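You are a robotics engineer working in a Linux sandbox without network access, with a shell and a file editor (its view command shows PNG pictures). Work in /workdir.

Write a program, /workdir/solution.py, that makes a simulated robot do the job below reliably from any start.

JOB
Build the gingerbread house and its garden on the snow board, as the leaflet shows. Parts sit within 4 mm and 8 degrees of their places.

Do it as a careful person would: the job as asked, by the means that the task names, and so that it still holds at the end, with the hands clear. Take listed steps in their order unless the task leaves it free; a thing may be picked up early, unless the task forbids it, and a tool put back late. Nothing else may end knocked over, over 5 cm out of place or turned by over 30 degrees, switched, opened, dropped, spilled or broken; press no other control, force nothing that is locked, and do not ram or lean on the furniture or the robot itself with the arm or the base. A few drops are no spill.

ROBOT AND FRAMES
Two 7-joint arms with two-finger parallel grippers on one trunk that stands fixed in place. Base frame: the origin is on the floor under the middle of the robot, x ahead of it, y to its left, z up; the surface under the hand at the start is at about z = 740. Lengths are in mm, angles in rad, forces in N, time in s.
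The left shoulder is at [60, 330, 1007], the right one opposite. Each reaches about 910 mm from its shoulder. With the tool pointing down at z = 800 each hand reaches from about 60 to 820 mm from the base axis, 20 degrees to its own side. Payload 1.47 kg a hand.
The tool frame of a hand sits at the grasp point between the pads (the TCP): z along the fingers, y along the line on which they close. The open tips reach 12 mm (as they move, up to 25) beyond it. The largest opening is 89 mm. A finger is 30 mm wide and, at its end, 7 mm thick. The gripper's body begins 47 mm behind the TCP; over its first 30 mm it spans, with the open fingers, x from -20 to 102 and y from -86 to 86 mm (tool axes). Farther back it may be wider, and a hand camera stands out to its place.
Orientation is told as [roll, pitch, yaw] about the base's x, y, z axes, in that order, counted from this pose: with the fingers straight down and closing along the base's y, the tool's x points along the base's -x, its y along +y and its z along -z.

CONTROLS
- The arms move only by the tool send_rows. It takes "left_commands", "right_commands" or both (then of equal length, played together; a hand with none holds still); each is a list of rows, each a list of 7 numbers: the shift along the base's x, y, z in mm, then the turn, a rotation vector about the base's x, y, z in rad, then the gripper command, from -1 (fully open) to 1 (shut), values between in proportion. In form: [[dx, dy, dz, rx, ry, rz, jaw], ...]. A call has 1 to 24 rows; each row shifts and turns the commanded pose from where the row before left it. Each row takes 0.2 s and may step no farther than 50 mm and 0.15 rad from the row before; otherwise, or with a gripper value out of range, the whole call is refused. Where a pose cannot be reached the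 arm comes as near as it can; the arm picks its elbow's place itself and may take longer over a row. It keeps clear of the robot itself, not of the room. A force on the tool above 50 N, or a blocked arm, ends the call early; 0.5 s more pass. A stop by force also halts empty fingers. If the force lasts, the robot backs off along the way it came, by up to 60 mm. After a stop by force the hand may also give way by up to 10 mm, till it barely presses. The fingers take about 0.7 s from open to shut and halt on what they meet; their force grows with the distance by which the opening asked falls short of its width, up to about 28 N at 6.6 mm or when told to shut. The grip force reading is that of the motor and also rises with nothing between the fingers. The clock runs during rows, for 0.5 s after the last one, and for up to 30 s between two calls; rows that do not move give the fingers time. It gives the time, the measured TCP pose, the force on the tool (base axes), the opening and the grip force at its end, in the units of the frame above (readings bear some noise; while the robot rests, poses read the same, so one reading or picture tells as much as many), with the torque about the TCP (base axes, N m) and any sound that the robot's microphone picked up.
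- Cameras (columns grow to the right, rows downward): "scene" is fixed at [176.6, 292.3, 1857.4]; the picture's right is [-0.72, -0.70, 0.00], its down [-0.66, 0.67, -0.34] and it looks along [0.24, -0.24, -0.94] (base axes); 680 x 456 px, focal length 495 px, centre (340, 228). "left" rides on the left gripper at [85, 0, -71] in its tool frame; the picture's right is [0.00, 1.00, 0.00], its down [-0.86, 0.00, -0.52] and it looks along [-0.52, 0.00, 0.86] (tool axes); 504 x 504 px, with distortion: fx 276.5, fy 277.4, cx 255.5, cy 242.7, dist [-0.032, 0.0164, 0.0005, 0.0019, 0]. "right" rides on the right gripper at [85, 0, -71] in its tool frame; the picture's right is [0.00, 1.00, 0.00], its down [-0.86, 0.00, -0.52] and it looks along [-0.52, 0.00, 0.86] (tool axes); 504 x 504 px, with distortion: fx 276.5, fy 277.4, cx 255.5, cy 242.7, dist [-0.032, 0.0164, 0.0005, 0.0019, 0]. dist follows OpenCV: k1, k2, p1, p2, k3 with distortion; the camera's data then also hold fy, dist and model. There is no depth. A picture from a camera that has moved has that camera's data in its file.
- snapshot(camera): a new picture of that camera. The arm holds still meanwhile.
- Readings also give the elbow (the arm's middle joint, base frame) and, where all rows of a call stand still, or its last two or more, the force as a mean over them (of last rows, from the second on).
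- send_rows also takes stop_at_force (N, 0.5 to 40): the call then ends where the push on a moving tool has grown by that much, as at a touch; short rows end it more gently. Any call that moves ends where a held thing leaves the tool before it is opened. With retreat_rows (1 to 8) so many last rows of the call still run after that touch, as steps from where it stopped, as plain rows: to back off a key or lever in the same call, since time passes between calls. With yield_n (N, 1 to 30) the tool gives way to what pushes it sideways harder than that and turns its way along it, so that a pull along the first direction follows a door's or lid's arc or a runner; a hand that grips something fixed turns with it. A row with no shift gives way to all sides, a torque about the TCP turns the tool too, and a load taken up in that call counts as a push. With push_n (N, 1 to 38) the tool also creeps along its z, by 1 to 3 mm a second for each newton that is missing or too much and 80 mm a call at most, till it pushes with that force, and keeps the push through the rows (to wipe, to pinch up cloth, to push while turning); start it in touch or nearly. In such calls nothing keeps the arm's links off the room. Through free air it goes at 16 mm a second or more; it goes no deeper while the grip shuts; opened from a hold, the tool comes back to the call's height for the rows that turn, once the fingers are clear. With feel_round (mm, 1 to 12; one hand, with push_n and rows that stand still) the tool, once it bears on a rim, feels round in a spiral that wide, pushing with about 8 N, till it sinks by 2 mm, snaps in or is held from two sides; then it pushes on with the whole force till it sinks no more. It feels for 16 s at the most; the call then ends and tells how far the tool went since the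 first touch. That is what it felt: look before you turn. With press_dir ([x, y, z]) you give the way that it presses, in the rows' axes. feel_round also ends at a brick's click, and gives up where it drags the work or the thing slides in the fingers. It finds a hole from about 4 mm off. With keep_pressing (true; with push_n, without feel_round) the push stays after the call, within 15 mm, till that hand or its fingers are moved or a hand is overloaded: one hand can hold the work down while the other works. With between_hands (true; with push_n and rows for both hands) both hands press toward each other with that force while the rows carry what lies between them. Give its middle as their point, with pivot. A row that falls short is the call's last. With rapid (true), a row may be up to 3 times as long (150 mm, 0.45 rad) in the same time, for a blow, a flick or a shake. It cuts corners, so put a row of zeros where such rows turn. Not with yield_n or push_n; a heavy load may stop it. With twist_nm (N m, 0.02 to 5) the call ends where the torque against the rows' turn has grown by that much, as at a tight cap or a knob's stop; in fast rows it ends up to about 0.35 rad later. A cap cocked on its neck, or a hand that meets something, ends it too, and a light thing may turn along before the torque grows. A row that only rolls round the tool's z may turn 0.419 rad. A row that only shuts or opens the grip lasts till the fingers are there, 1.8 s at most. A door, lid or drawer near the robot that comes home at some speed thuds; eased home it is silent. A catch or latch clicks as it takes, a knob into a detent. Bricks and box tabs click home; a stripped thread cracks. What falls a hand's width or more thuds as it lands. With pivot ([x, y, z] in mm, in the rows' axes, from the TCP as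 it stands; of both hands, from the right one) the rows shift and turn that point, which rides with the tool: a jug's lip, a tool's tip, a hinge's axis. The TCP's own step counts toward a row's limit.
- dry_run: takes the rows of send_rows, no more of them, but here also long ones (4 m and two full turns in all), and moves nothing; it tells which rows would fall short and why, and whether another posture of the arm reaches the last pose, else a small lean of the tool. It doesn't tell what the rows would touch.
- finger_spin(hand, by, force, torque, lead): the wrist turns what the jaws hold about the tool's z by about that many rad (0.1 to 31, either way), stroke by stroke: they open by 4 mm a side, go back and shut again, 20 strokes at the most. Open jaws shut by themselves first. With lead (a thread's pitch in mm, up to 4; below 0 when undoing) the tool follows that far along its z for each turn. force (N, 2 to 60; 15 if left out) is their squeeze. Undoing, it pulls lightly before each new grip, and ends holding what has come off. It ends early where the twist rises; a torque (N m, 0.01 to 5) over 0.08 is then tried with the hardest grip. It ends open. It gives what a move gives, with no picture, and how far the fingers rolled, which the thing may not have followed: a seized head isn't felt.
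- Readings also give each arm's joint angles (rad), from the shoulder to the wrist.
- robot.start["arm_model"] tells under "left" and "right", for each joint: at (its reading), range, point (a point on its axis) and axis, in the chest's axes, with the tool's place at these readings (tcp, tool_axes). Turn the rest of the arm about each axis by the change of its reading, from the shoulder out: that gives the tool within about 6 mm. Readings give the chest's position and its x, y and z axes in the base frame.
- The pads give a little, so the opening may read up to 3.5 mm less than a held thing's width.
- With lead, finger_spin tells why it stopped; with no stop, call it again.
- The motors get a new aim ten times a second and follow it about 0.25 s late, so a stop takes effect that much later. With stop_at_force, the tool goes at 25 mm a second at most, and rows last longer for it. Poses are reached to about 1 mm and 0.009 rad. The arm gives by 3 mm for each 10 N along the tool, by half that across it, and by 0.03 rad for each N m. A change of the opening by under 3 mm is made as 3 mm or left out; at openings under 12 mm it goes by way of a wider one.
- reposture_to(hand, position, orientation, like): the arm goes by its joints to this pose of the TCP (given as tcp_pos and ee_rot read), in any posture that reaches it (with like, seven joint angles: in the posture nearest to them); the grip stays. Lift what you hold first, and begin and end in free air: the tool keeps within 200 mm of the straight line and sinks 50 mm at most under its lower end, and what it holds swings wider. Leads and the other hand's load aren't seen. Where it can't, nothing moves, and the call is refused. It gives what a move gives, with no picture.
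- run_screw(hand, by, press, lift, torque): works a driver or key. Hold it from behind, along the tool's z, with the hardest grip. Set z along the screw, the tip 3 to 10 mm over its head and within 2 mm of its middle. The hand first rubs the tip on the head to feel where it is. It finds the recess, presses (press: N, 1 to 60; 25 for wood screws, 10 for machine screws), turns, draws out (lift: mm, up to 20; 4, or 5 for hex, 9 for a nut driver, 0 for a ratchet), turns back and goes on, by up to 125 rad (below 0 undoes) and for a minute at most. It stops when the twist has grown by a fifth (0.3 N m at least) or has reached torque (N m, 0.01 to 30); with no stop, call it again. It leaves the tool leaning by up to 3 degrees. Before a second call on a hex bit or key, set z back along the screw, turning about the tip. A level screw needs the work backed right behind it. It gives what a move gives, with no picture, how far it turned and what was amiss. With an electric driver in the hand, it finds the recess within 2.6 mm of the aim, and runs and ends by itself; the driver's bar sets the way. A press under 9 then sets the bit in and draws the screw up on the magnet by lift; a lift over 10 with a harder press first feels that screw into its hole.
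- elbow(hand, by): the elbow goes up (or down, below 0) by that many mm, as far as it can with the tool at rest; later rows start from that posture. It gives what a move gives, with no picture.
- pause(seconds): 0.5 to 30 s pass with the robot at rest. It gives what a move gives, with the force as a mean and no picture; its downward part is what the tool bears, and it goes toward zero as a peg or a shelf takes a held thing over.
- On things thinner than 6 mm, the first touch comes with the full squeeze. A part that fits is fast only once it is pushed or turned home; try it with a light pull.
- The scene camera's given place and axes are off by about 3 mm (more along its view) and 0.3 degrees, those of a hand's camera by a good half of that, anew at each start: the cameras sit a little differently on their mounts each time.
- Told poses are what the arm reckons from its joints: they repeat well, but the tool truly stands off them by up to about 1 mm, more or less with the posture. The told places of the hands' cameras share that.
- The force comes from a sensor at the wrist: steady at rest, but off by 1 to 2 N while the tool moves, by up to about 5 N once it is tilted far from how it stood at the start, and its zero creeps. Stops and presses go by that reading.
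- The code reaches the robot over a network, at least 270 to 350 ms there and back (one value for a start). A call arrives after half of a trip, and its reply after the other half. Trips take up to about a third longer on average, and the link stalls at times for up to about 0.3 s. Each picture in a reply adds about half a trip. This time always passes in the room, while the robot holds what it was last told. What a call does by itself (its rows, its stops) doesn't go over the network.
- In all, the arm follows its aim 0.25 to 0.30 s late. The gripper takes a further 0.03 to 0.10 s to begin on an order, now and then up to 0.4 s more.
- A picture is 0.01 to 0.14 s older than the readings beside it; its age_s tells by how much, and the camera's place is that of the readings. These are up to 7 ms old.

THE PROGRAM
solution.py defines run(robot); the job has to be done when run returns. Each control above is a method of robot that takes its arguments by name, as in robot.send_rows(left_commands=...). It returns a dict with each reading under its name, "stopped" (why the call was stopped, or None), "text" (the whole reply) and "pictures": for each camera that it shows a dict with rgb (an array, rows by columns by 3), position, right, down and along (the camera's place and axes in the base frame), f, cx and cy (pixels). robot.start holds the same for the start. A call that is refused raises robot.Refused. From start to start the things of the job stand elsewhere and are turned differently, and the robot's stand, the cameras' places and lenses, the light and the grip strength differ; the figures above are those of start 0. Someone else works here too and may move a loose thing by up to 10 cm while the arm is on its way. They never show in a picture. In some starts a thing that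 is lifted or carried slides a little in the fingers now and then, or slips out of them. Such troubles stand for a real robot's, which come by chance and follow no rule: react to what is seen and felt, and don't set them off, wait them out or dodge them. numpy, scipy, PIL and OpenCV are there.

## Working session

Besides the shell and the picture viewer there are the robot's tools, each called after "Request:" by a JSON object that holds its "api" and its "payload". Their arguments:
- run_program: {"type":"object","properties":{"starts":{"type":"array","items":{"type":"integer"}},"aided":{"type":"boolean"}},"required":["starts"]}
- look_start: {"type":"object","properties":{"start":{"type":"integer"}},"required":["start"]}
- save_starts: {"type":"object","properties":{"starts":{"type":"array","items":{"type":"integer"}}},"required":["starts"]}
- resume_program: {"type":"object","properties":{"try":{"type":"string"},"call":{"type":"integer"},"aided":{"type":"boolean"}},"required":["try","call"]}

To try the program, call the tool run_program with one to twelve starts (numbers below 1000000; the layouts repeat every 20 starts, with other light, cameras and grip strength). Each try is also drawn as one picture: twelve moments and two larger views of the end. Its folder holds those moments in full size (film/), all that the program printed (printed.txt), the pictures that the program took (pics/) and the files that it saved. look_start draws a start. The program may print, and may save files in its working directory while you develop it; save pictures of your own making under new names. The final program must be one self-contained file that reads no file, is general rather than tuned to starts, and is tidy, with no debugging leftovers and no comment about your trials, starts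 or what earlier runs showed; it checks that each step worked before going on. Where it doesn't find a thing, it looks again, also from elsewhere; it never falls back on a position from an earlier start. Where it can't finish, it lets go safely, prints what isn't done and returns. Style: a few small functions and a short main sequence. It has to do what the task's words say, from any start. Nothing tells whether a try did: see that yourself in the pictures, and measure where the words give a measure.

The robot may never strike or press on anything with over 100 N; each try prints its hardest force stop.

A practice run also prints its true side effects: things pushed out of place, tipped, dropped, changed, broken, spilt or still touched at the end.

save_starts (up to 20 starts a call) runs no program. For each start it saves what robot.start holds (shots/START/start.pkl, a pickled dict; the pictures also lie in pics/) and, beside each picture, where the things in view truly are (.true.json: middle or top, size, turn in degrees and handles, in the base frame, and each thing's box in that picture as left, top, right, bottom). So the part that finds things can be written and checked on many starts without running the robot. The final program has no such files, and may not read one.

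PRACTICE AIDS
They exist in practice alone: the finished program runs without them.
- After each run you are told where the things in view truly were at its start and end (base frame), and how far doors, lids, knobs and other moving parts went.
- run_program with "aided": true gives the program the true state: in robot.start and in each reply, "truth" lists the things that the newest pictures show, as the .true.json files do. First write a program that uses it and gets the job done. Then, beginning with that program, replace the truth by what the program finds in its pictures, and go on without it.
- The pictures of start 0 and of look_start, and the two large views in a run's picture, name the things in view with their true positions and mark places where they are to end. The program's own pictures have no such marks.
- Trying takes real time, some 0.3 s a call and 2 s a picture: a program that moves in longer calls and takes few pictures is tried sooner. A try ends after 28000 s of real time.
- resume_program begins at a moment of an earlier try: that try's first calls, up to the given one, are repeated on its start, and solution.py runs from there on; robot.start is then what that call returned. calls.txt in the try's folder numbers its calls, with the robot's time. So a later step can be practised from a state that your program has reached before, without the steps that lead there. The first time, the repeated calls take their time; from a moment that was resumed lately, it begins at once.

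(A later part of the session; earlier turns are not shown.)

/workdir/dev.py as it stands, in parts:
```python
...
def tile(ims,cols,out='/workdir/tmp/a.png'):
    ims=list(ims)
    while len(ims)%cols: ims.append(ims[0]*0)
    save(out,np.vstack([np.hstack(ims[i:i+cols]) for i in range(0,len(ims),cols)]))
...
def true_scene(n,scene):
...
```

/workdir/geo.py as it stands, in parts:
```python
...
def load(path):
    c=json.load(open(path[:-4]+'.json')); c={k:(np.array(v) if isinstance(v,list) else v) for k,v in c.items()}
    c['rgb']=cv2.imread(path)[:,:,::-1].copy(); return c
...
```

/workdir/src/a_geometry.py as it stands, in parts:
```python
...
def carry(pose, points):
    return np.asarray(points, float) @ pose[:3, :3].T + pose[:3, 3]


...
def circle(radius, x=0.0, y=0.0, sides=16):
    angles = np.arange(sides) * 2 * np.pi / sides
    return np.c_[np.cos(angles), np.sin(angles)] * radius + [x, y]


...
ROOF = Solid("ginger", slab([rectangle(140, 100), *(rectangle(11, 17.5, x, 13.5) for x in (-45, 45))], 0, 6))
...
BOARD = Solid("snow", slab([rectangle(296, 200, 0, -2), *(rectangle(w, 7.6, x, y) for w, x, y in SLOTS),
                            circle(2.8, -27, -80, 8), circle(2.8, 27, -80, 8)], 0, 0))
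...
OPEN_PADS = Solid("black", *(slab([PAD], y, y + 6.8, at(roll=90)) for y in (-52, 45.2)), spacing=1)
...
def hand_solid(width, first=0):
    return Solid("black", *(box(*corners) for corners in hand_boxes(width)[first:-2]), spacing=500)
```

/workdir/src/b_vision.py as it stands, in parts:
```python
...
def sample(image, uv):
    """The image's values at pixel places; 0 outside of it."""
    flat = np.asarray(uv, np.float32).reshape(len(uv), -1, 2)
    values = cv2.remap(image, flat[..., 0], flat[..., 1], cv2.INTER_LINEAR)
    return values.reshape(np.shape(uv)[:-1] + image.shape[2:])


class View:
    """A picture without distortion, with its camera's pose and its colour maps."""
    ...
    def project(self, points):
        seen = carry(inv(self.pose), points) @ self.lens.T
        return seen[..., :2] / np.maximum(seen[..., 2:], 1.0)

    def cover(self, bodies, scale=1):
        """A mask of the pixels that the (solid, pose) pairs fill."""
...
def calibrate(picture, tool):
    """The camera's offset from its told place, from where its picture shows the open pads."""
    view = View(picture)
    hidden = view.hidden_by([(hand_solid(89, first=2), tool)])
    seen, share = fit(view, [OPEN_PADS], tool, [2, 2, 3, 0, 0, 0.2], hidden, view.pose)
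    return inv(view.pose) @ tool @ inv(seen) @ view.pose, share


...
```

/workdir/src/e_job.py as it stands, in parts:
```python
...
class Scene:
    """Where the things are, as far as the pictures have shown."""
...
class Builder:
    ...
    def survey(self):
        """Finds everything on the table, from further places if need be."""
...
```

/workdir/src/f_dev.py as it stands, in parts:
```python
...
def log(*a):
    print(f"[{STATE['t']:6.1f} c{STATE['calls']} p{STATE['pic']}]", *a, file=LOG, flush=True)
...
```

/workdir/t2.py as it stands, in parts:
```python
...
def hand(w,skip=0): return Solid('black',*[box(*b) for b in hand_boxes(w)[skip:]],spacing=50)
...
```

Request:
{"api": "run_program", "payload": {"starts": [100,101,102,103,104,105,106,107,108,109], "aided": true}}

```text
start 100: the program ran to its end; ended at 40 s after 16 calls; force stops 0; side effects: none; picture: runs/012_start100/film.png
truly, at the start (base frame, mm): snow board middle [415.0, 99.0, 750.0], turned -92.0 degrees; gable wall middle [566.0, 405.0, 814.0], turned -92.0 degrees; gable wall middle [604.0, 403.0, 814.0], turned -92.0 degrees; chocolate door panel middle [465.0, -135.0, 777.0], turned -90.0 degrees; lower tree piece middle [424.0, -240.0, 774.0], turned -90.0 degrees; lower tree piece middle [464.0, -240.0, 774.0], turned -90.0 degrees; biscuit fence middle [505.0, -135.0, 769.0], turned -90.0 degrees; biscuit fence middle [545.0, -136.0, 769.0], turned -90.0 degrees; side wall middle [490.0, 407.0, 777.0], turned -92.0 degrees; roof panel middle [347.0, 465.0, 751.0], turned -115.0 degrees; upper tree piece middle [504.0, -240.0, 781.0], turned -90.0 degrees; side wall middle [528.0, 406.0, 777.0], turned -92.0 degrees; roof panel middle [317.0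, -147.0, 751.0], turned -86.0 degrees; upper tree piece middle [544.0, -241.0, 781.0], turned -90.0 degrees; red lollipop middle [578.0, -44.0, 748.0], turned -138.0 degrees; yellow lollipop middle [260.0, 78.0, 748.0], turned -23.0 degrees
truly, at the end (base frame, mm): snow board middle [415.0, 99.0, 750.0], turned -92.0 degrees; gable wall middle [566.0, 405.0, 814.0], turned -92.0 degrees; gable wall middle [604.0, 403.0, 814.0], turned -92.0 degrees; chocolate door panel middle [465.0, -135.0, 777.0], turned -90.0 degrees; lower tree piece middle [424.0, -240.0, 774.0], turned -90.0 degrees; lower tree piece middle [464.0, -240.0, 774.0], turned -90.0 degrees; biscuit fence middle [505.0, -135.0, 769.0], turned -90.0 degrees; biscuit fence middle [545.0, -136.0, 769.0], turned -90.0 degrees; side wall middle [490.0, 407.0, 777.0], turned -92.0 degrees; roof panel middle [347.0, 465.0, 751.0], turned -115.0 degrees; upper tree piece middle [504.0, -240.0, 781.0], turned -90.0 degrees; side wall middle [528.0, 406.0, 777.0], turned -92.0 degrees; roof panel middle [317.0, -147.0, 751.0], turned -86.0 degrees; upper tree piece middle [544.0, -241.0, 781.0], turned -90.0 degrees; red lollipop middle [578.0, -44.0, 748.0], turned -138.0 degrees; yellow lollipop middle [260.0, 78.0, 748.0], turned -23.0 degrees

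start 101: the program ran to its end; ended at 50 s after 18 calls; force stops 0; side effects: none; picture: runs/012_start101/film.png
truly, at the start (base frame, mm): snow board middle [426.0, -66.0, 750.0], turned -84.0 degrees; gable wall middle [579.0, 218.0, 814.0], turned -82.0 degrees; gable wall middle [617.0, 223.0, 814.0], turned -82.0 degrees; chocolate door panel middle [520.0, -290.0, 777.0], turned -90.0 degrees; lower tree piece middle [480.0, -395.0, 774.0], turned -90.0 degrees; lower tree piece middle [520.0, -395.0, 774.0], turned -90.0 degrees; biscuit fence middle [560.0, -290.0, 769.0], turned -90.0 degrees; biscuit fence middle [600.0, -290.0, 769.0], turned -90.0 degrees; side wall middle [504.0, 207.0, 777.0], turned -82.0 degrees; roof panel middle [371.0, 254.0, 751.0], turned 174.0 degrees; upper tree piece middle [560.0, -395.0, 781.0], turned -90.0 degrees; side wall middle [541.0, 212.0, 777.0], turned -82.0 degrees; roof panel middle [374.0, -452.0, 751.0], turned 106.0 degrees; upper tree piece middle [600.0, -395.0, 781.0], turned -90.0 degrees; red lollipop middle [694.0, -195.0, 748.0], turned -12.0 degrees; yellow lollipop middle [692.0, -373.0, 748.0], turned 13.0 degrees
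truly, at the end (base frame, mm): snow board middle [426.0, -66.0, 750.0], turned -84.0 degrees; gable wall middle [579.0, 218.0, 814.0], turned -82.0 degrees; gable wall middle [617.0, 223.0, 814.0], turned -82.0 degrees; chocolate door panel middle [520.0, -290.0, 777.0], turned -90.0 degrees; lower tree piece middle [480.0, -395.0, 774.0], turned -90.0 degrees; lower tree piece middle [520.0, -395.0, 774.0], turned -90.0 degrees; biscuit fence middle [560.0, -290.0, 769.0], turned -90.0 degrees; biscuit fence middle [600.0, -290.0, 769.0], turned -90.0 degrees; side wall middle [504.0, 207.0, 777.0], turned -82.0 degrees; roof panel middle [371.0, 254.0, 751.0], turned 174.0 degrees; upper tree piece middle [560.0, -395.0, 781.0], turned -90.0 degrees; side wall middle [541.0, 212.0, 777.0], turned -82.0 degrees; roof panel middle [374.0, -452.0, 751.0], turned 106.0 degrees; upper tree piece middle [600.0, -395.0, 781.0], turned -90.0 degrees; red lollipop middle [694.0, -195.0, 748.0], turned -12.0 degrees; yellow lollipop middle [692.0, -373.0, 748.0], turned 13.0 degrees

start 102: the program ran to its end; ended at 40 s after 16 calls; force stops 0; side effects: none; picture: runs/012_start102/film.png
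truly, at the start (base frame, mm): snow board middle [407.0, 52.0, 750.0], turned -92.0 degrees; gable wall middle [503.0, 313.0, 814.0], turned -105.0 degrees; gable wall middle [540.0, 302.0, 814.0], turned -105.0 degrees; chocolate door panel middle [511.0, -200.0, 777.0], turned -99.0 degrees; lower tree piece middle [456.0, -298.0, 774.0], turned -99.0 degrees; lower tree piece middle [496.0, -304.0, 774.0], turned -99.0 degrees; biscuit fence middle [551.0, -206.0, 769.0], turned -99.0 degrees; biscuit fence middle [591.0, -212.0, 769.0], turned -99.0 degrees; side wall middle [430.0, 333.0, 777.0], turned -105.0 degrees; roof panel middle [284.0, 317.0, 751.0], turned -83.0 degrees; upper tree piece middle [535.0, -310.0, 781.0], turned -99.0 degrees; side wall middle [467.0, 323.0, 777.0], turned -105.0 degrees; roof panel middle [331.0, -214.0, 751.0], turned -101.0 degrees; upper tree piece middle [575.0, -316.0, 781.0], turned -99.0 degrees; red lollipop middle [249.0, 37.0, 748.0], turned -88.0 degrees; yellow lollipop middle [595.0, -28.0, 748.0], turned -70.0 degrees
truly, at the end (base frame, mm): snow board middle [407.0, 52.0, 750.0], turned -92.0 degrees; gable wall middle [503.0, 313.0, 814.0], turned -105.0 degrees; gable wall middle [540.0, 302.0, 814.0], turned -105.0 degrees; chocolate door panel middle [511.0, -200.0, 777.0], turned -99.0 degrees; lower tree piece middle [456.0, -298.0, 774.0], turned -99.0 degrees; lower tree piece middle [496.0, -304.0, 774.0], turned -99.0 degrees; biscuit fence middle [551.0, -206.0, 769.0], turned -99.0 degrees; biscuit fence middle [591.0, -212.0, 769.0], turned -99.0 degrees; side wall middle [430.0, 333.0, 777.0], turned -105.0 degrees; roof panel middle [284.0, 317.0, 751.0], turned -83.0 degrees;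 upper tree piece middle [535.0, -310.0, 781.0], turned -99.0 degrees; side wall middle [467.0, 323.0, 777.0], turned -105.0 degrees; roof panel middle [331.0, -214.0, 751.0], turned -101.0 degrees; upper tree piece middle [575.0, -316.0, 781.0], turned -99.0 degrees; red lollipop middle [249.0, 37.0, 748.0], turned -88.0 degrees; yellow lollipop middle [595.0, -28.0, 748.0], turned -70.0 degrees

start 103: the program ran to its end; ended at 41 s after 16 calls; force stops 0; side effects: none; picture: runs/012_start103/film.png
truly, at the start (base frame, mm): snow board middle [506.0, -10.0, 750.0], turned -83.0 degrees; gable wall middle [659.0, 292.0, 814.0], turned -127.0 degrees; gable wall middle [690.0, 269.0, 814.0], turned -127.0 degrees; chocolate door panel middle [570.0, -240.0, 777.0], turned -90.0 degrees; lower tree piece middle [530.0, -345.0, 774.0], turned -90.0 degrees; lower tree piece middle [570.0, -345.0, 774.0], turned -90.0 degrees; biscuit fence middle [610.0, -240.0, 769.0], turned -90.0 degrees; biscuit fence middle [650.0, -240.0, 769.0], turned -90.0 degrees; side wall middle [599.0, 338.0, 777.0], turned -127.0 degrees; roof panel middle [434.0, 263.0, 751.0], turned -85.0 degrees; upper tree piece middle [610.0, -345.0, 781.0], turned -90.0 degrees; side wall middle [629.0, 315.0, 777.0], turned -127.0 degrees; roof panel middle [437.0, -293.0, 751.0], turned 83.0 degrees; upper tree piece middle [650.0, -345.0, 781.0], turned -90.0 degrees; red lollipop middle [334.0, -165.0, 748.0], turned -97.0 degrees; yellow lollipop middle [728.0, -259.0, 748.0], turned -22.0 degrees
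truly, at the end (base frame, mm): snow board middle [506.0, -10.0, 750.0], turned -83.0 degrees; gable wall middle [659.0, 292.0, 814.0], turned -127.0 degrees; gable wall middle [690.0, 269.0, 814.0], turned -127.0 degrees; chocolate door panel middle [570.0, -240.0, 777.0], turned -90.0 degrees; lower tree piece middle [530.0, -345.0, 774.0], turned -90.0 degrees; lower tree piece middle [570.0, -345.0, 774.0], turned -90.0 degrees; biscuit fence middle [610.0, -240.0, 769.0], turned -90.0 degrees; biscuit fence middle [650.0, -240.0, 769.0], turned -90.0 degrees; side wall middle [599.0, 338.0, 777.0], turned -127.0 degrees; roof panel middle [434.0, 263.0, 751.0], turned -85.0 degrees; upper tree piece middle [610.0, -345.0, 781.0], turned -90.0 degrees; side wall middle [629.0, 315.0, 777.0], turned -127.0 degrees; roof panel middle [437.0, -293.0, 751.0], turned 83.0 degrees; upper tree piece middle [650.0, -345.0, 781.0], turned -90.0 degrees; red lollipop middle [334.0, -165.0, 748.0], turned -97.0 degrees; yellow lollipop middle [728.0, -259.0, 748.0], turned -22.0 degrees

start 104: the program ran to its end; ended at 40 s after 16 calls; force stops 0; side effects: none; picture: runs/012_start104/film.png
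truly, at the start (base frame, mm): snow board middle [467.0, 92.0, 750.0], turned -84.0 degrees; gable wall middle [600.0, 401.0, 814.0], turned -107.0 degrees; gable wall middle [636.0, 390.0, 814.0], turned -107.0 degrees; chocolate door panel middle [569.0, -147.0, 777.0], turned -90.0 degrees; lower tree piece middle [529.0, -252.0, 774.0], turned -90.0 degrees; lower tree piece middle [569.0, -252.0, 774.0], turned -90.0 degrees; biscuit fence middle [609.0, -147.0, 769.0], turned -90.0 degrees; biscuit fence middle [649.0, -147.0, 769.0], turned -90.0 degrees; side wall middle [527.0, 423.0, 777.0], turned -107.0 degrees; roof panel middle [389.0, 431.0, 751.0], turned -118.0 degrees; upper tree piece middle [609.0, -252.0, 781.0], turned -90.0 degrees; side wall middle [564.0, 412.0, 777.0], turned -107.0 degrees; roof panel middle [387.0, -257.0, 751.0], turned -4.0 degrees; upper tree piece middle [649.0, -252.0, 781.0], turned -90.0 degrees; red lollipop middle [299.0, 137.0, 748.0], turned 3.0 degrees; yellow lollipop middle [312.0, -18.0, 748.0], turned -9.0 degrees
truly, at the end (base frame, mm): snow board middle [467.0, 92.0, 750.0], turned -84.0 degrees; gable wall middle [600.0, 401.0, 814.0], turned -107.0 degrees; gable wall middle [636.0, 390.0, 814.0], turned -107.0 degrees; chocolate door panel middle [569.0, -147.0, 777.0], turned -90.0 degrees; lower tree piece middle [529.0, -252.0, 774.0], turned -90.0 degrees; lower tree piece middle [569.0, -252.0, 774.0], turned -90.0 degrees; biscuit fence middle [609.0, -147.0, 769.0], turned -90.0 degrees; biscuit fence middle [649.0, -147.0, 769.0], turned -90.0 degrees; side wall middle [527.0, 423.0, 777.0], turned -107.0 degrees; roof panel middle [389.0, 431.0, 751.0], turned -118.0 degrees; upper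 tree piece middle [609.0, -252.0, 781.0], turned -90.0 degrees; side wall middle [564.0, 412.0, 777.0], turned -107.0 degrees; roof panel middle [387.0, -257.0, 751.0], turned -4.0 degrees; upper tree piece middle [649.0, -252.0, 781.0], turned -90.0 degrees; red lollipop middle [299.0, 137.0, 748.0], turned 3.0 degrees; yellow lollipop middle [312.0, -18.0, 748.0], turned -9.0 degrees

start 105: the program ran to its end; ended at 41 s after 16 calls; force stops 0; side effects: none; picture: runs/012_start105/film.png
truly, at the start (base frame, mm): snow board middle [483.0, 38.0, 750.0], turned -90.0 degrees; gable wall middle [620.0, 319.0, 814.0], turned -76.0 degrees; gable wall middle [657.0, 328.0, 814.0], turned -76.0 degrees; chocolate door panel middle [523.0, -221.0, 777.0], turned -66.0 degrees; lower tree piece middle [530.0, -333.0, 774.0], turned -66.0 degrees; lower tree piece middle [566.0, -316.0, 774.0], turned -66.0 degrees; biscuit fence middle [559.0, -204.0, 769.0], turned -66.0 degrees; biscuit fence middle [596.0, -187.0, 769.0], turned -66.0 degrees; side wall middle [546.0, 300.0, 777.0], turned -76.0 degrees; roof panel middle [334.0, 447.0, 751.0], turned -80.0 degrees; upper tree piece middle [603.0, -300.0, 781.0], turned -66.0 degrees; side wall middle [583.0, 309.0, 777.0], turned -76.0 degrees; roof panel middle [356.0, -323.0, 751.0], turned -10.0 degrees; upper tree piece middle [639.0, -283.0, 781.0], turned -66.0 degrees; red lollipop middle [337.0, -69.0, 748.0], turned -14.0 degrees; yellow lollipop middle [323.0, 197.0, 748.0], turned -41.0 degrees
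truly, at the end (base frame, mm): snow board middle [483.0, 38.0, 750.0], turned -90.0 degrees; gable wall middle [620.0, 319.0, 814.0], turned -76.0 degrees; gable wall middle [657.0, 328.0, 814.0], turned -76.0 degrees; chocolate door panel middle [523.0, -221.0, 777.0], turned -66.0 degrees; lower tree piece middle [530.0, -333.0, 774.0], turned -66.0 degrees; lower tree piece middle [566.0, -316.0, 774.0], turned -66.0 degrees; biscuit fence middle [559.0, -204.0, 769.0], turned -66.0 degrees; biscuit fence middle [596.0, -187.0, 769.0], turned -66.0 degrees; side wall middle [546.0, 300.0, 777.0], turned -76.0 degrees; roof panel middle [334.0, 447.0, 751.0], turned -80.0 degrees; upper tree piece middle [603.0, -300.0, 781.0], turned -66.0 degrees; side wall middle [583.0, 309.0, 777.0], turned -76.0 degrees; roof panel middle [356.0, -323.0, 751.0], turned -10.0 degrees; upper tree piece middle [639.0, -283.0, 781.0], turned -66.0 degrees; red lollipop middle [337.0, -69.0, 748.0], turned -14.0 degrees; yellow lollipop middle [323.0, 197.0, 748.0], turned -41.0 degrees

start 106: the program ran to its end; ended at 50 s after 18 calls; force stops 0; side effects: none; picture: runs/012_start106/film.png
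truly, at the start (base frame, mm): snow board middle [510.0, -64.0, 750.0], turned 82.0 degrees; gable wall middle [628.0, 214.0, 814.0], turned -85.0 degrees; gable wall middle [666.0, 217.0, 814.0], turned -85.0 degrees; chocolate door panel middle [564.0, -327.0, 777.0], turned -80.0 degrees; lower tree piece middle [544.0, -437.0, 774.0], turned -80.0 degrees; lower tree piece middle [583.0, -430.0, 774.0], turned -80.0 degrees; biscuit fence middle [604.0, -320.0, 769.0], turned -80.0 degrees; biscuit fence middle [643.0, -312.0, 769.0], turned -80.0 degrees; side wall middle [552.0, 208.0, 777.0], turned -85.0 degrees; roof panel middle [430.0, 187.0, 751.0], turned -166.0 degrees; upper tree piece middle [622.0, -423.0, 781.0], turned -80.0 degrees; side wall middle [590.0, 211.0, 777.0], turned -85.0 degrees; roof panel middle [406.0, -315.0, 751.0], turned -90.0 degrees; upper tree piece middle [662.0, -416.0, 781.0], turned -80.0 degrees; red lollipop middle [399.0, -455.0, 748.0], turned 44.0 degrees; yellow lollipop middle [646.0, -491.0, 755.0], turned -5.0 degrees
truly, at the end (base frame, mm): snow board middle [510.0, -64.0, 750.0], turned 82.0 degrees; gable wall middle [628.0, 214.0, 814.0], turned -85.0 degrees; gable wall middle [666.0, 217.0, 814.0], turned -85.0 degrees; chocolate door panel middle [564.0, -327.0, 777.0], turned -80.0 degrees; lower tree piece middle [544.0, -437.0, 774.0], turned -80.0 degrees; lower tree piece middle [583.0, -430.0, 774.0], turned -80.0 degrees; biscuit fence middle [604.0, -320.0, 769.0], turned -80.0 degrees; biscuit fence middle [643.0, -312.0, 769.0], turned -80.0 degrees; side wall middle [552.0, 208.0, 777.0], turned -85.0 degrees; roof panel middle [430.0, 187.0, 751.0], turned -166.0 degrees; upper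 tree piece middle [622.0, -423.0, 781.0], turned -80.0 degrees; side wall middle [590.0, 211.0, 777.0], turned -85.0 degrees; roof panel middle [406.0, -315.0, 751.0], turned -90.0 degrees; upper tree piece middle [662.0, -416.0, 781.0], turned -80.0 degrees; red lollipop middle [399.0, -455.0, 748.0], turned 44.0 degrees; yellow lollipop middle [646.0, -491.0, 755.0], turned -5.0 degrees

start 107: the program ran to its end; ended at 40 s after 16 calls; force stops 0; side effects: none; picture: runs/012_start107/film.png
truly, at the start (base frame, mm): snow board middle [431.0, 6.0, 750.0], turned -89.0 degrees; gable wall middle [562.0, 299.0, 814.0], turned -75.0 degrees; gable wall middle [599.0, 308.0, 814.0], turned -75.0 degrees; chocolate door panel middle [430.0, -228.0, 777.0], turned -90.0 degrees; lower tree piece middle [390.0, -332.0, 774.0], turned -90.0 degrees; lower tree piece middle [430.0, -333.0, 774.0], turned -90.0 degrees; biscuit fence middle [470.0, -228.0, 769.0], turned -90.0 degrees; biscuit fence middle [510.0, -228.0, 769.0], turned -90.0 degrees; side wall middle [489.0, 280.0, 777.0], turned -75.0 degrees; roof panel middle [344.0, 319.0, 751.0], turned -150.0 degrees; upper tree piece middle [470.0, -333.0, 781.0], turned -90.0 degrees; side wall middle [525.0, 289.0, 777.0], turned -75.0 degrees; roof panel middle [299.0, -252.0, 751.0], turned -93.0 degrees; upper tree piece middle [510.0, -333.0, 781.0], turned -90.0 degrees; red lollipop middle [280.0, -128.0, 748.0], turned -137.0 degrees; yellow lollipop middle [573.0, -463.0, 748.0], turned 105.0 degrees
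truly, at the end (base frame, mm): snow board middle [431.0, 6.0, 750.0], turned -89.0 degrees; gable wall middle [562.0, 299.0, 814.0], turned -75.0 degrees; gable wall middle [599.0, 308.0, 814.0], turned -75.0 degrees; chocolate door panel middle [430.0, -228.0, 777.0], turned -90.0 degrees; lower tree piece middle [390.0, -332.0, 774.0], turned -90.0 degrees; lower tree piece middle [430.0, -333.0, 774.0], turned -90.0 degrees; biscuit fence middle [470.0, -228.0, 769.0], turned -90.0 degrees; biscuit fence middle [510.0, -228.0, 769.0], turned -90.0 degrees; side wall middle [489.0, 280.0, 777.0], turned -75.0 degrees; roof panel middle [344.0, 319.0, 751.0], turned -150.0 degrees; upper tree piece middle [470.0, -333.0, 781.0], turned -90.0 degrees; side wall middle [525.0, 289.0, 777.0], turned -75.0 degrees; roof panel middle [299.0, -252.0, 751.0], turned -93.0 degrees; upper tree piece middle [510.0, -333.0, 781.0], turned -90.0 degrees; red lollipop middle [280.0, -128.0, 748.0], turned -137.0 degrees; yellow lollipop middle [573.0, -463.0, 748.0], turned 105.0 degrees

start 108: the program ran to its end; ended at 40 s after 16 calls; force stops 0; side effects: none; picture: runs/012_start108/film.png
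truly, at the start (base frame, mm): snow board middle [449.0, 100.0, 750.0], turned 98.0 degrees; gable wall middle [562.0, 395.0, 814.0], turned -111.0 degrees; gable wall middle [598.0, 381.0, 814.0], turned -111.0 degrees; chocolate door panel middle [560.0, -162.0, 777.0], turned -82.0 degrees; lower tree piece middle [536.0, -271.0, 774.0], turned -82.0 degrees; lower tree piece middle [575.0, -266.0, 774.0], turned -82.0 degrees; biscuit fence middle [600.0, -156.0, 769.0], turned -82.0 degrees; biscuit fence middle [639.0, -150.0, 769.0], turned -82.0 degrees; side wall middle [491.0, 422.0, 777.0], turned -111.0 degrees; roof panel middle [347.0, 479.0, 751.0], turned 120.0 degrees; upper tree piece middle [615.0, -260.0, 781.0], turned -82.0 degrees; side wall middle [527.0, 408.0, 777.0], turned -111.0 degrees; roof panel middle [407.0, -177.0, 751.0], turned -98.0 degrees; upper tree piece middle [655.0, -254.0, 781.0], turned -82.0 degrees; red lollipop middle [357.0, -312.0, 748.0], turned 12.0 degrees; yellow lollipop middle [279.0, -153.0, 748.0], turned 9.0 degrees
truly, at the end (base frame, mm): snow board middle [449.0, 100.0, 750.0], turned 98.0 degrees; gable wall middle [562.0, 395.0, 814.0], turned -111.0 degrees; gable wall middle [598.0, 381.0, 814.0], turned -111.0 degrees; chocolate door panel middle [560.0, -162.0, 777.0], turned -82.0 degrees; lower tree piece middle [536.0, -271.0, 774.0], turned -82.0 degrees; lower tree piece middle [575.0, -266.0, 774.0], turned -82.0 degrees; biscuit fence middle [600.0, -156.0, 769.0], turned -82.0 degrees; biscuit fence middle [639.0, -150.0, 769.0], turned -82.0 degrees; side wall middle [491.0, 422.0, 777.0], turned -111.0 degrees; roof panel middle [347.0, 479.0, 751.0], turned 120.0 degrees; upper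 tree piece middle [615.0, -260.0, 781.0], turned -82.0 degrees; side wall middle [527.0, 408.0, 777.0], turned -111.0 degrees; roof panel middle [407.0, -177.0, 751.0], turned -98.0 degrees; upper tree piece middle [655.0, -254.0, 781.0], turned -82.0 degrees; red lollipop middle [357.0, -312.0, 748.0], turned 12.0 degrees; yellow lollipop middle [279.0, -153.0, 748.0], turned 9.0 degrees

start 109: the program ran to its end; ended at 38 s after 16 calls; force stops 0; side effects: none; picture: runs/012_start109/film.png
truly, at the start (base frame, mm): snow board middle [525.0, -2.0, 750.0], turned -73.0 degrees; gable wall middle [710.0, 296.0, 814.0], turned -71.0 degrees; gable wall middle [745.0, 308.0, 814.0], turned -71.0 degrees; chocolate door panel middle [620.0, -240.0, 777.0], turned -90.0 degrees; lower tree piece middle [580.0, -345.0, 774.0], turned -90.0 degrees; lower tree piece middle [620.0, -345.0, 774.0], turned -90.0 degrees; biscuit fence middle [660.0, -240.0, 769.0], turned -90.0 degrees; biscuit fence middle [700.0, -240.0, 769.0], turned -90.0 degrees; side wall middle [638.0, 271.0, 777.0], turned -71.0 degrees; roof panel middle [477.0, 329.0, 751.0], turned 162.0 degrees; upper tree piece middle [660.0, -345.0, 781.0], turned -90.0 degrees; side wall middle [674.0, 283.0, 777.0], turned -71.0 degrees; roof panel middle [454.0, -305.0, 751.0], turned 142.0 degrees; upper tree piece middle [700.0, -345.0, 781.0], turned -90.0 degrees; red lollipop middle [635.0, -452.0, 748.0], turned 67.0 degrees; yellow lollipop middle [746.0, -105.0, 748.0], turned 134.0 degrees
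truly, at the end (base frame, mm): snow board middle [525.0, -2.0, 750.0], turned -73.0 degrees; gable wall middle [710.0, 296.0, 814.0], turned -71.0 degrees; gable wall middle [745.0, 308.0, 814.0], turned -71.0 degrees; chocolate door panel middle [620.0, -240.0, 777.0], turned -90.0 degrees; lower tree piece middle [580.0, -345.0, 774.0], turned -90.0 degrees; lower tree piece middle [620.0, -345.0, 774.0], turned -90.0 degrees; biscuit fence middle [660.0, -240.0, 769.0], turned -90.0 degrees; biscuit fence middle [700.0, -240.0, 769.0], turned -90.0 degrees; side wall middle [638.0, 271.0, 777.0], turned -71.0 degrees; roof panel middle [477.0, 329.0, 751.0], turned 162.0 degrees; upper tree piece middle [660.0, -345.0, 781.0], turned -90.0 degrees; side wall middle [674.0, 283.0, 777.0], turned -71.0 degrees; roof panel middle [454.0, -305.0, 751.0], turned 142.0 degrees; upper tree piece middle [700.0, -345.0, 781.0], turned -90.0 degrees; red lollipop middle [635.0, -452.0, 748.0], turned 67.0 degrees; yellow lollipop middle [746.0, -105.0, 748.0], turned 134.0 degrees
```

```bash
cd /workdir && cat runs/012_start100/calls.txt | cut -c1-200; for n in 100 101 106; do cut -c1-260 runs/012_start$n/log.txt; done; ls runs/012_start100 runs/012_start100/pics
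```

```text
1 0.4 s dry_run
2 6.2 s send_rows
3 11.1 s send_rows
4 12.3 s send_rows
5 12.7 s dry_run
6 15.0 s send_rows
7 15.4 s snapshot
8 16.1 s dry_run
9 21.8 s send_rows
10 26.2 s send_rows
11 27.3 s send_rows
12 27.7 s dry_run
13 33.4 s send_rows
14 38.9 s send_rows
15 39.3 s snapshot
16 40.0 s snapshot
[   6.2 c2 p0]    TEXT ["left joints allow a turn about the tool's z of: [3.84, -5.236]"]
[  11.1 c3 p0]    TEXT ["left joints allow a turn about the tool's z of: [5.411, -3.665]"]
[  12.3 c4 p0]    TEXT ["right joints allow a turn about the tool's z of: [5.76, -0.524]"]
[  15.0 c6 p0]    TEXT ["right joints allow a turn about the tool's z of: [5.585, -1.745]"]
[  15.0 c7 p1] right [-1.76  1.17 -0.4   0.   -0.   -0.14] 0.8427672955974843
[  21.8 c9 p1]    TEXT ["right joints allow a turn about the tool's z of: [5.061, -4.189]"]
[  26.2 c10 p1]    TEXT ["right joints allow a turn about the tool's z of: [3.665, -5.411]"]
[  27.3 c11 p1]    TEXT ["left joints allow a turn about the tool's z of: [5.411, -3.665]"]
[  33.4 c13 p1]    TEXT ["left joints allow a turn about the tool's z of: [3.84, -5.411]"]
[  38.9 c14 p1]    TEXT ["left joints allow a turn about the tool's z of: [1.745, -5.585]"]
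[  38.9 c15 p2] left [ 0.84 -1.43  4.44  0.    0.   -0.08] 0.8586956521739131
[  38.9 c16 p3] END [('snow board', [415.0, 99.0, 750.0], -92.0, 0), ('gable wall', [566.0, 405.0, 814.0], -92.0, 0), ('gable wall', [604.0, 403.0, 814.0], -92.0, 0), ('chocolate door panel', [465.0, -135.0, 777.0], -90.0, 0), ('lower tree piece', [424.0, -240
[   6.0 c2 p0]    TEXT ["left joints allow a turn about the tool's z of: [4.014, -4.887]"]
[  10.9 c3 p0]    TEXT ["left joints allow a turn about the tool's z of: [5.411, -3.665]"]
[  11.9 c4 p0]    TEXT ["right joints allow a turn about the tool's z of: [1.222, -5.76]"]
[  17.9 c6 p0]    TEXT ["right joints allow a turn about the tool's z of: [4.014, -3.491]"]
[  23.5 c7 p0]    TEXT ["right joints allow a turn about the tool's z of: [6.283, -1.047]"]
[  25.4 c8 p0]    TEXT ["right joints allow a turn about the tool's z of: [6.283, -0.524]"]
[  25.4 c9 p1] right [-0.07 -0.51  1.38  0.    0.   -0.06] 0.85
[  31.9 c11 p1]    TEXT ["right joints allow a turn about the tool's z of: [5.236, -4.014]"]
[  36.7 c12 p1]    TEXT ["right joints allow a turn about the tool's z of: [3.665, -5.411]"]
[  37.8 c13 p1]    TEXT ["left joints allow a turn about the tool's z of: [5.411, -3.665]"]
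[  43.7 c15 p1]    TEXT ["left joints allow a turn about the tool's z of: [3.84, -5.411]"]
[  48.6 c16 p1]    TEXT ["left joints allow a turn about the tool's z of: [0.698, -6.283]"]
[  48.6 c17 p2] left [-0.2   2.55 -0.79 -0.    0.   -0.04] 0.9032258064516129
[  48.6 c18 p3] END [('snow board', [426.0, -66.0, 750.0], -84.0, 0), ('gable wall', [579.0, 218.0, 814.0], -82.0, 0), ('gable wall', [617.0, 223.0, 814.0], -82.0, 0), ('chocolate door panel', [520.0, -290.0, 777.0], -90.0, 0), ('lower tree piece', [480.0, -39
[   6.1 c2 p0]    TEXT ["left joints allow a turn about the tool's z of: [4.189, -5.061]"]
[  11.0 c3 p0]    TEXT ["left joints allow a turn about the tool's z of: [5.411, -3.665]"]
[  12.1 c4 p0]    TEXT ["right joints allow a turn about the tool's z of: [1.571, -5.934]"]
[  18.1 c6 p0]    TEXT ["right joints allow a turn about the tool's z of: [4.014, -4.887]"]
[  23.8 c7 p0]    TEXT ["right joints allow a turn about the tool's z of: [6.283, -1.047]"]
[  25.7 c8 p0]    TEXT ["right joints allow a turn about the tool's z of: [6.283, -0.698]"]
[  25.7 c9 p1] right [-0.59 -0.89 -1.06  0.    0.   -0.06] 0.9257142857142857
[  32.2 c11 p1]    TEXT ["right joints allow a turn about the tool's z of: [5.236, -4.014]"]
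[  37.1 c12 p1]    TEXT ["right joints allow a turn about the tool's z of: [3.665, -5.411]"]
[  38.2 c13 p1]    TEXT ["left joints allow a turn about the tool's z of: [5.411, -3.665]"]
[  44.2 c15 p1]    TEXT ["left joints allow a turn about the tool's z of: [3.665, -5.411]"]
[  49.0 c16 p1]    TEXT ["left joints allow a turn about the tool's z of: [0.698, -6.283]"]
[  49.0 c17 p2] left [-0.78 -0.77  2.11 -0.    0.   -0.01] 0.2288135593220339
[  49.0 c18 p3] END [('snow board', [510.0, -64.0, 750.0], 82.0, 0), ('gable wall', [628.0, 214.0, 814.0], -85.0, 0), ('gable wall', [666.0, 217.0, 814.0], -85.0, 0), ('chocolate door panel', [564.0, -327.0, 777.0], -80.0, 0), ('lower tree piece', [544.0, -437
runs/012_start100:
calls.txt
film
film.png
log.txt
pics
printed.txt
solution.py
survey.pkl

runs/012_start100/pics:
000_left.json
000_left.png
000_right.json
000_right.png
000_scene.json
000_scene.png
009_right.json
009_right.png
021_left.json
021_left.png
022_scene.json
022_scene.png
```

```bash
cd /workdir && cat >> dev.py <<'E'
def pics(d): return sorted((f for f in glob.glob(d+'/pics/*.png') if not f.split('/')[-1].startswith('000')),key=lambda f:int(f.split('/')[-1].split('_')[0]))
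def survey_views(d):
    out=[]
    for s in pickle.load(open(d+'/survey.pkl','rb')):
        p=load(pics(d)[s['pic']-1]); m,sh=calibrate(p,s['tool']); v=View(p,m); v.hand=hand_solid(89),s['tool']; v.share=sh; v.pic=p; out.append(v)
    return out
def up(im): return np.ascontiguousarray(im.astype(np.uint8)[::-1,::-1])
E
cat > t8.py <<'E'
from dev import *
ims=[]
for n in range(100,110):
    vs=survey_views(f'runs/012_start{n}')
    print(n,[round(v.share,2) for v in vs])
    ims+=[cv2.resize(up(v.rgb),(380,380),interpolation=cv2.INTER_AREA) for v in vs[::-1]]
tile(ims,4)
E
python3 t8.py
```

```text
100 [np.float64(0.84), np.float64(0.86)]
101 [np.float64(0.54), np.float64(0.89)]
102 [np.float64(0.65), np.float64(0.9)]
103 [np.float64(0.82), np.float64(0.83)]
104 [np.float64(0.93), np.float64(0.79)]
105 [np.float64(0.94), np.float64(0.81)]
106 [np.float64(0.89), np.float64(0.23)]
107 [np.float64(0.9), np.float64(0.92)]
108 [np.float64(0.9), np.float64(0.88)]
109 [np.float64(0.92), np.float64(0.84)]
```

View /workdir/tmp/a.png

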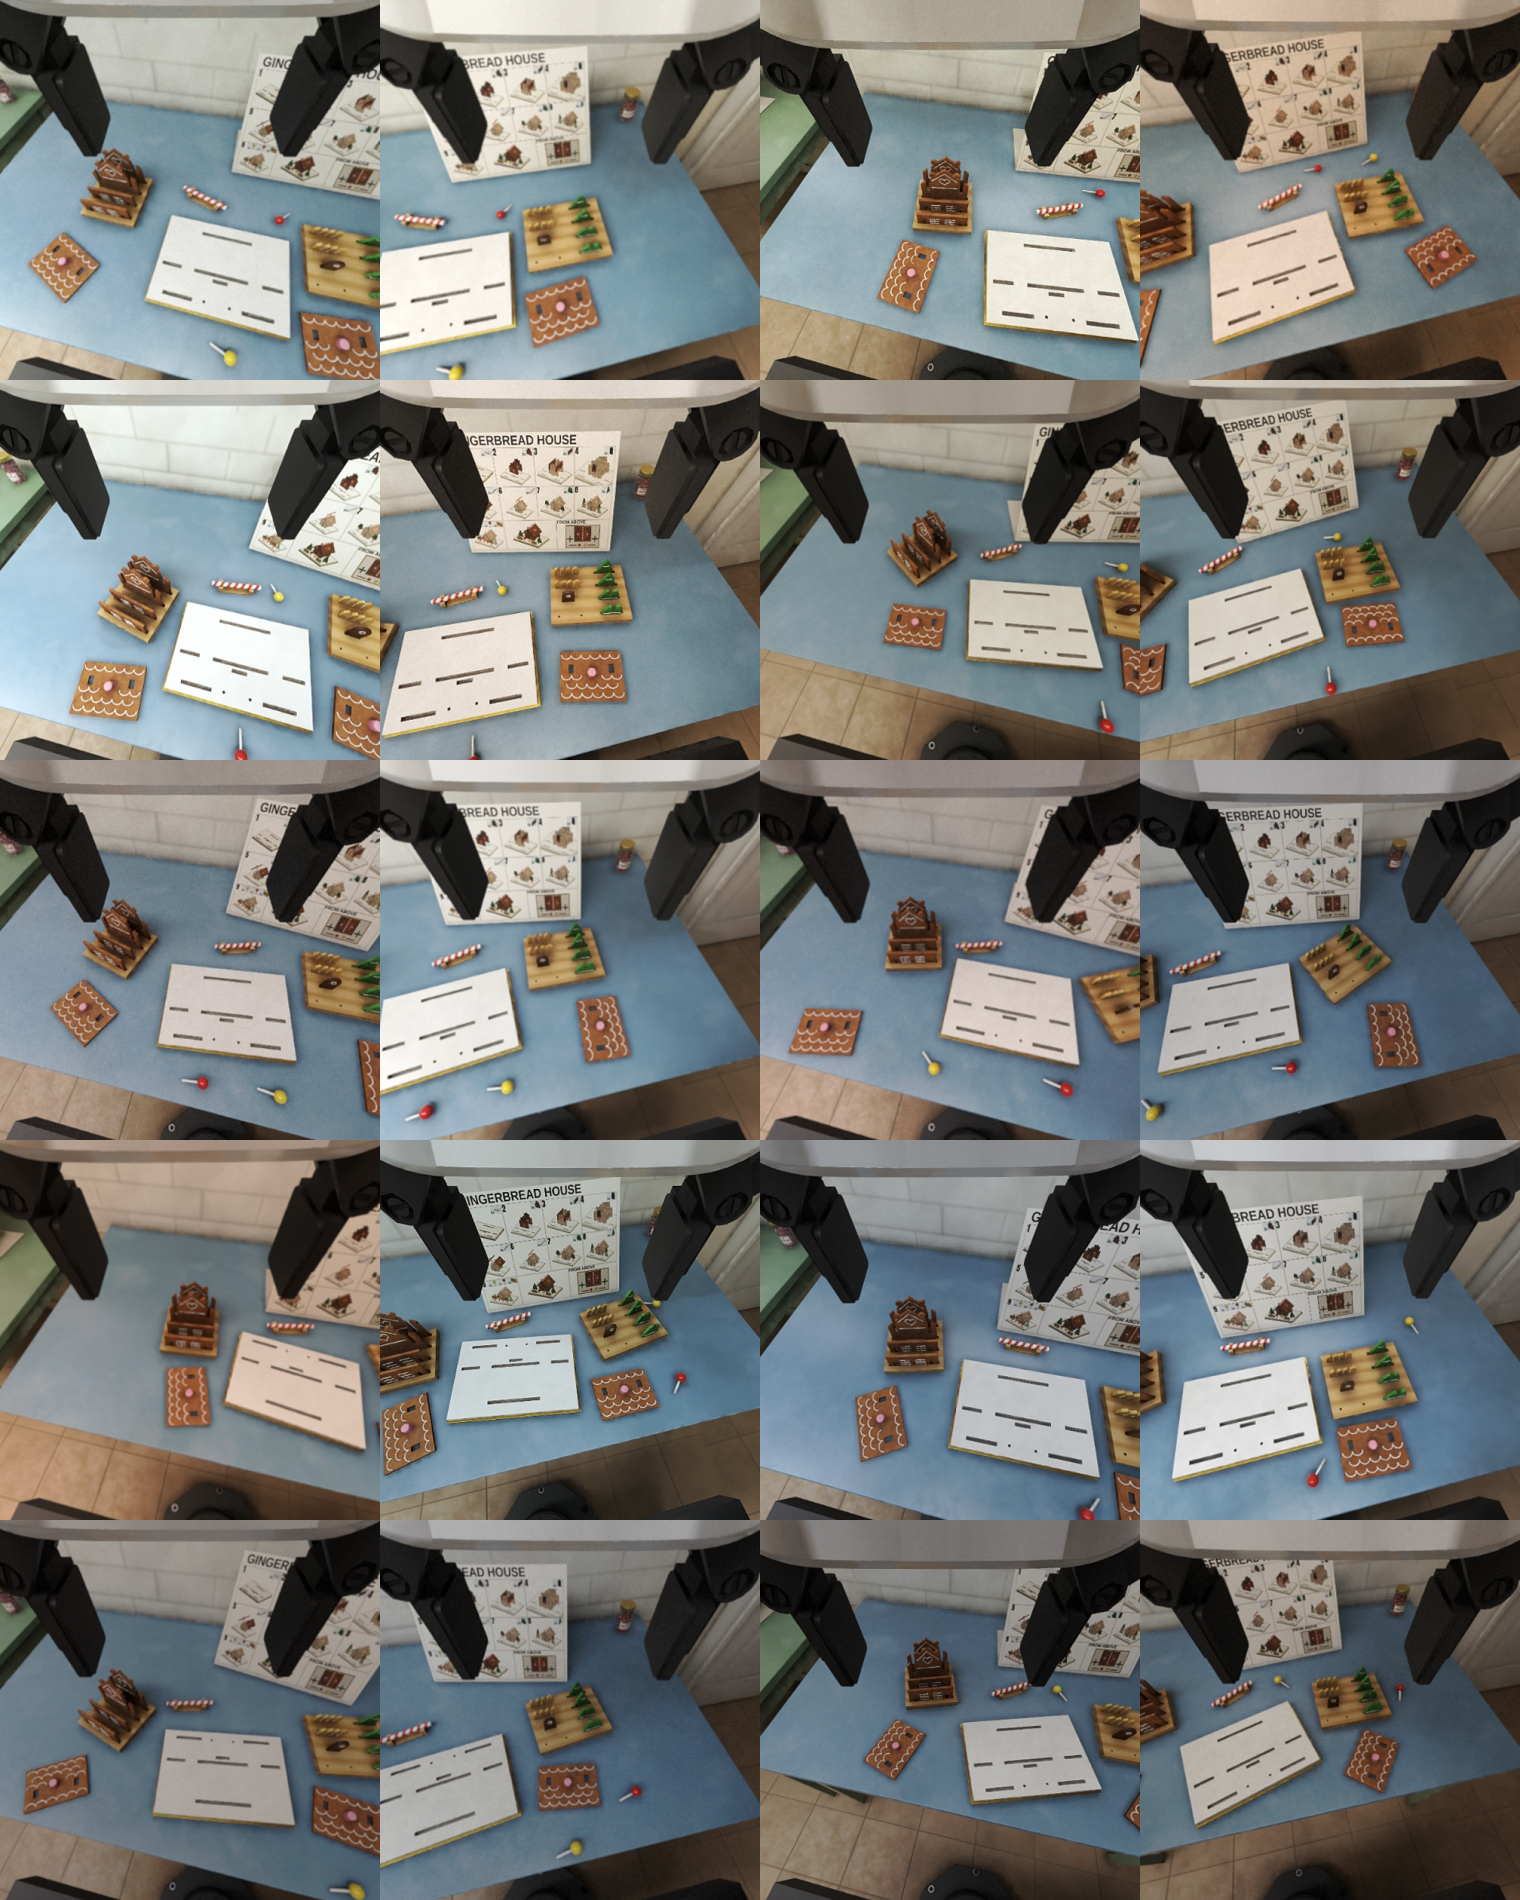

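```bash
cd /workdir && cat > t8.py <<'E'
from dev import *
def ch(px): 
    m=np.median(px.reshape(-1,3),0)+6; return np.r_[np.log(m[0]/m[1]),np.log(m[2]/m[1]),m.max()]
for n in range(100,110):
    vs=survey_views(f'runs/012_start{n}'); sc=Scene(); true_scene(n,sc)
    for v in vs:
        board=v.cover([(BOARD,sc.board.pose)])>0
        ring=carry(sc.board.pose,np.c_[circle(230,sides=200),np.full(200,-20)]); uv=v.project(ring); uv=uv[(uv>0).all(1)&(uv<503).all(1)]
        pads=cv2.erode(v.cover([(OPEN_PADS,v.hand[1])]),np.ones((5,5)))>0
        pale=v.rgb.min(2); br=pale>=np.percentile(pale,92)
        roof=v.cover([(ROOF,p.pose) for p in sc.parts if p.name=='roof panel'])>0
        b=ch(v.rgb[board]); z=np.r_[b[:2],0]
        print(n,'board',b,'body',ch(v.rgb[485:,150:350])-z,'bright',ch(v.rgb[br])-z,'table',ch(sample(v.rgb,uv))-z,'pads',ch(v.rgb[pads])-z,'roof',ch(v.rgb[roof])-z)
E
python3 t8.py | sed 's/  */ /g'
```

```text
100 board [ 0.02 -0.04 256.13] body [ 0. -0.01 236.09] bright [ -0. 0. 256.29] table [ -0.13 0.05 173.15] pads [ 0.01 -0.05 45.42] roof [ 0.38 -0.37 169.67]
100 board [ -0. -0.02 234.97] body [ 0.02 -0.04 152.03] bright [ 0. 0. 235.08] table [ -0.15 0.09 168.32] pads [ 0. -0.06 39.79] roof [ 0.36 -0.35 160.79]
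101 board [ 0.1 -0.1 240.64] body [ 0.02 -0.03 209.34] bright [ 0. 0. 240.67] table [ -0.1 0.08 151.05] pads [ 0.04 -0.06 39.43] roof [ 0.42 -0.31 145.33]
101 board [ 0.02 -0.06 243.57] body [ 0.03 -0.04 177.25] bright [ -0. 0. 243.93] table [ -0.14 0.1 178.65] pads [ 0.02 -0.05 40.04] roof [ 0.37 -0.42 170. ]
102 board [ 0.04 -0.05 240.08] body [ 0. -0. 233.73] bright [ 0. -0. 242.9] table [ -0.1 0.07 167.5 ] pads [ 0.04 -0.04 47.47] roof [ 0.4 -0.45 163.91]
102 board [ -0.02 -0.01 258.32] body [ 0.02 -0.03 222.73] bright [ 0. -0. 259.5] table [ -0.1 0.07 185.97] pads [ 0.02 -0.04 52.24] roof [ 0.32 -0.43 181.69]
103 board [ 0.03 -0.07 222.19] body [ 0.01 -0. 197.04] bright [ 0. -0. 221.64] table [ -0.12 0.04 130.59] pads [ 0.04 -0.03 38.68] roof [ 0.46 -0.38 138.68]
103 board [ 0.03 -0.08 215.38] body [ 0.02 -0.01 166.77] bright [ 0. -0. 213.97] table [ -0.17 0.03 122.38] pads [ 0.02 -0.04 31.78] roof [ 0.44 -0.39 143.7 ]
104 board [ 0.01 -0.02 245.7 ] body [ 0.01 -0. 218. ] bright [ 0. 0. 245.21] table [ -0.18 0.1 178.27] pads [ 0.03 -0.02 41.93] roof [ 0.42 -0.33 151.85]
104 board [ 0.04 -0.03 214.32] body [ 0.02 -0.01 162.9 ] bright [ 0. -0. 213.71] table [ -0.2 0.11 147.07] pads [ 0.02 -0.03 33.85] roof [ 0.36 -0.38 147.57]
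105 board [ 0.01 -0.01 194.2 ] body [ 0. 0.01 168.74] bright [ 0. 0. 193.8] table [ -0.21 0.14 141.46] pads [ 0.02 -0.01 30.85] roof [ 0.43 -0.34 108.16]
105 board [ 0.06 -0.03 221.84] body [ 0.01 0.01 152.66] bright [ -0. -0. 220.47] table [ -0.23 0.16 141.22] pads [ 0.02 -0.02 31.72] roof [ 0.39 -0.33 158.19]
106 board [ -0.04 0.01 218.64] body [ 0.01 -0.02 182.93] bright [ 0. -0. 217.42] table [ -0.05 0.05 131.51] pads [ 0.03 -0.04 34.13] roof [ 0.4 -0.4 137.37]
106 board [ 0.12 -0.09 225.57] body [ 0.02 -0.02 172.31] bright [ 0. -0. 224.57] table [ -0.13 0.11 113.31] pads [ 0.02 -0.05 34.05] roof [ 0.37 -0.3 158.96]
107 board [ -0. -0. 229.76] body [ -0. 0.01 197.39] bright [ 0. -0. 229.85] table [ -0.15 0.11 167.97] pads [ 0. 0.01 36.42] roof [ 0.44 -0.37 136.71]
107 board [ -0.01 0.01 201.73] body [ 0. 0.01 151.27] bright [ 0. -0. 201.89] table [ -0.14 0.1 148.02] pads [ 0. -0.01 30.86] roof [ 0.42 -0.37 128.46]
108 board [ 0.01 -0.01 182.14] body [ 0. 0.01 165.35] bright [ 0. 0. 182.86] table [ -0.2 0.15 133.57] pads [ 0.02 -0. 29.44] roof [ 0.43 -0.32 109.6 ]
108 board [ 0.04 -0.04 175.17] body [ 0.01 0.01 138.07] bright [ 0. -0. 175.68] table [ -0.21 0.13 112.71] pads [ 0.01 -0.01 27.44] roof [ 0.4 -0.33 115.98]
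109 board [ 0.04 -0.05 191.04] body [ 0.01 0.01 165.41] bright [ 0. -0. 190.03] table [ -0.14 0.16 121.24] pads [ 0.03 -0.02 28.05] roof [ 0.43 -0.32 106.5 ]
109 board [ 0.01 -0.02 183.28] body [ 0.03 0. 125.28] bright [ 0. -0. 181.89] table [ -0.16 0.16 115.71] pads [ 0.02 -0.01 25.12] roof [ 0.43 -0.35 117.73]
```

```bash
cd /workdir && cat > t8.py <<'E'
from dev import *
def ch(px): 
    m=np.median(px.reshape(-1,3),0)+6; return np.r_[np.log(m[0]/m[1]),np.log(m[2]/m[1]),m.max()]
for d in ('runs/010_start5','runs/009_start0'):
  for side in ('left','right'):
    for f in [f for f in pics(d) if side in f][::2][:9]:
        rgb=load(f)['rgb'].astype(float); pale=rgb.min(2); br=pale>=np.percentile(pale,92); br2=pale>=np.percentile(pale,98)
        print(f[5:],'body',ch(rgb[485:,150:350]),'bright',ch(rgb[br]),ch(rgb[br2]))
E
python3 t8.py | sed 's/  */ /g'
```

```text
009_start0/pics/005_right.png body [ 0.02 -0.01 168. ] bright [ -0.01 -0.01 180. ] [ 0.01 0. 192. ]
009_start0/pics/032_right.png body [ -0.02 0.02 232. ] bright [ 0. 0. 261.] [ 0. 0. 261.]
```

```bash
cd /workdir && for d in runs/0*; do echo $d $(ls $d/pics/*.png | wc -l); done | head -12; sed -i "s#('runs/010_start5','runs/009_start0')#('runs/002_start1','runs/004_start0','runs/007_start0')#; s#\[::2\]\[:9\]#[::3][:6]#" t8.py;  python3 t8.py | sed 's/  */ /g'
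```

```text
runs/002_start1 3
runs/003_start0 16
runs/004_start0 33
runs/005_start0 23
runs/006_start0 4
runs/007_start0 22
runs/008_start0 3
runs/009_start0 7
runs/010_start0 3
runs/010_start5 3
runs/011_start0 12
runs/012_start100 6
004_start0/pics/049_left.png body [ 0.02 0.06 140. ] bright [ 0.05 -0.02 181. ] [ 0.07 -0.01 207. ]
004_start0/pics/056_left.png body [ 0.06 -0.02 181. ] bright [ 0.05 -0.03 226. ] [ 0.06 -0.02 236. ]
004_start0/pics/067_left.png body [ -0.01 0.04 156. ] bright [ 0.03 0.03 190. ] [ 0.05 -0.01 219. ]
004_start0/pics/075_left.png body [ 0.04 0.01 202. ] bright [ 0.05 -0.01 215. ] [ 0.05 -0.01 219. ]
004_start0/pics/082_left.png body [ 0.04 0.01 200. ] bright [ 0.05 -0.01 213. ] [ 0.05 -0.01 217. ]
004_start0/pics/003_right.png body [ 0.01 0. 200. ] bright [ -0.01 0. 254. ] [ -0.01 0. 257. ]
004_start0/pics/011_right.png body [ 0. 0. 177.] bright [ -0. 0. 244.] [ -0. 0. 248.]
004_start0/pics/018_right.png body [ 0.01 -0.01 154. ] bright [ 0.01 -0. 222. ] [ -0.01 0. 235. ]
004_start0/pics/025_right.png body [ 0.01 0.03 155. ] bright [ -0.01 0. 258. ] [ -0.01 0. 261. ]
004_start0/pics/033_right.png body [ 0.01 0. 169. ] bright [ -0. -0. 221.] [ -0. 0. 224.]
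004_start0/pics/043_right.png body [ -0.04 0.05 176. ] bright [ -0.08 0.09 212. ] [ -0.01 0. 247. ]
007_start0/pics/105_left.png body [ 0.07 -0.01 148. ] bright [ 0.05 -0.05 191. ] [ 0.1 -0.07 244. ]
007_start0/pics/161_left.png body [ 0.07 -0.01 147. ] bright [ 0.05 -0.05 189. ] [ 0.08 -0.07 237. ]
007_start0/pics/006_right.png body [ -0.02 0.05 134. ] bright [ 0. -0.01 213. ] [ 0.02 -0.04 261. ]
007_start0/pics/017_right.png body [ 0.01 0.06 132. ] bright [ 0. -0.02 199. ] [ 0.06 -0.05 253. ]
007_start0/pics/026_right.png body [ 0. 0.05 130. ] bright [ -0. -0.02 205. ] [ 0.05 -0.05 259. ]
007_start0/pics/045_right.png body [ -0.01 0.03 150. ] bright [ -0. -0.02 209. ] [ 0.01 -0.04 259. ]
007_start0/pics/074_right.png body [ 0. 0.03 133. ] bright [ 0. -0.02 194. ] [ 0.03 -0.05 243. ]
```

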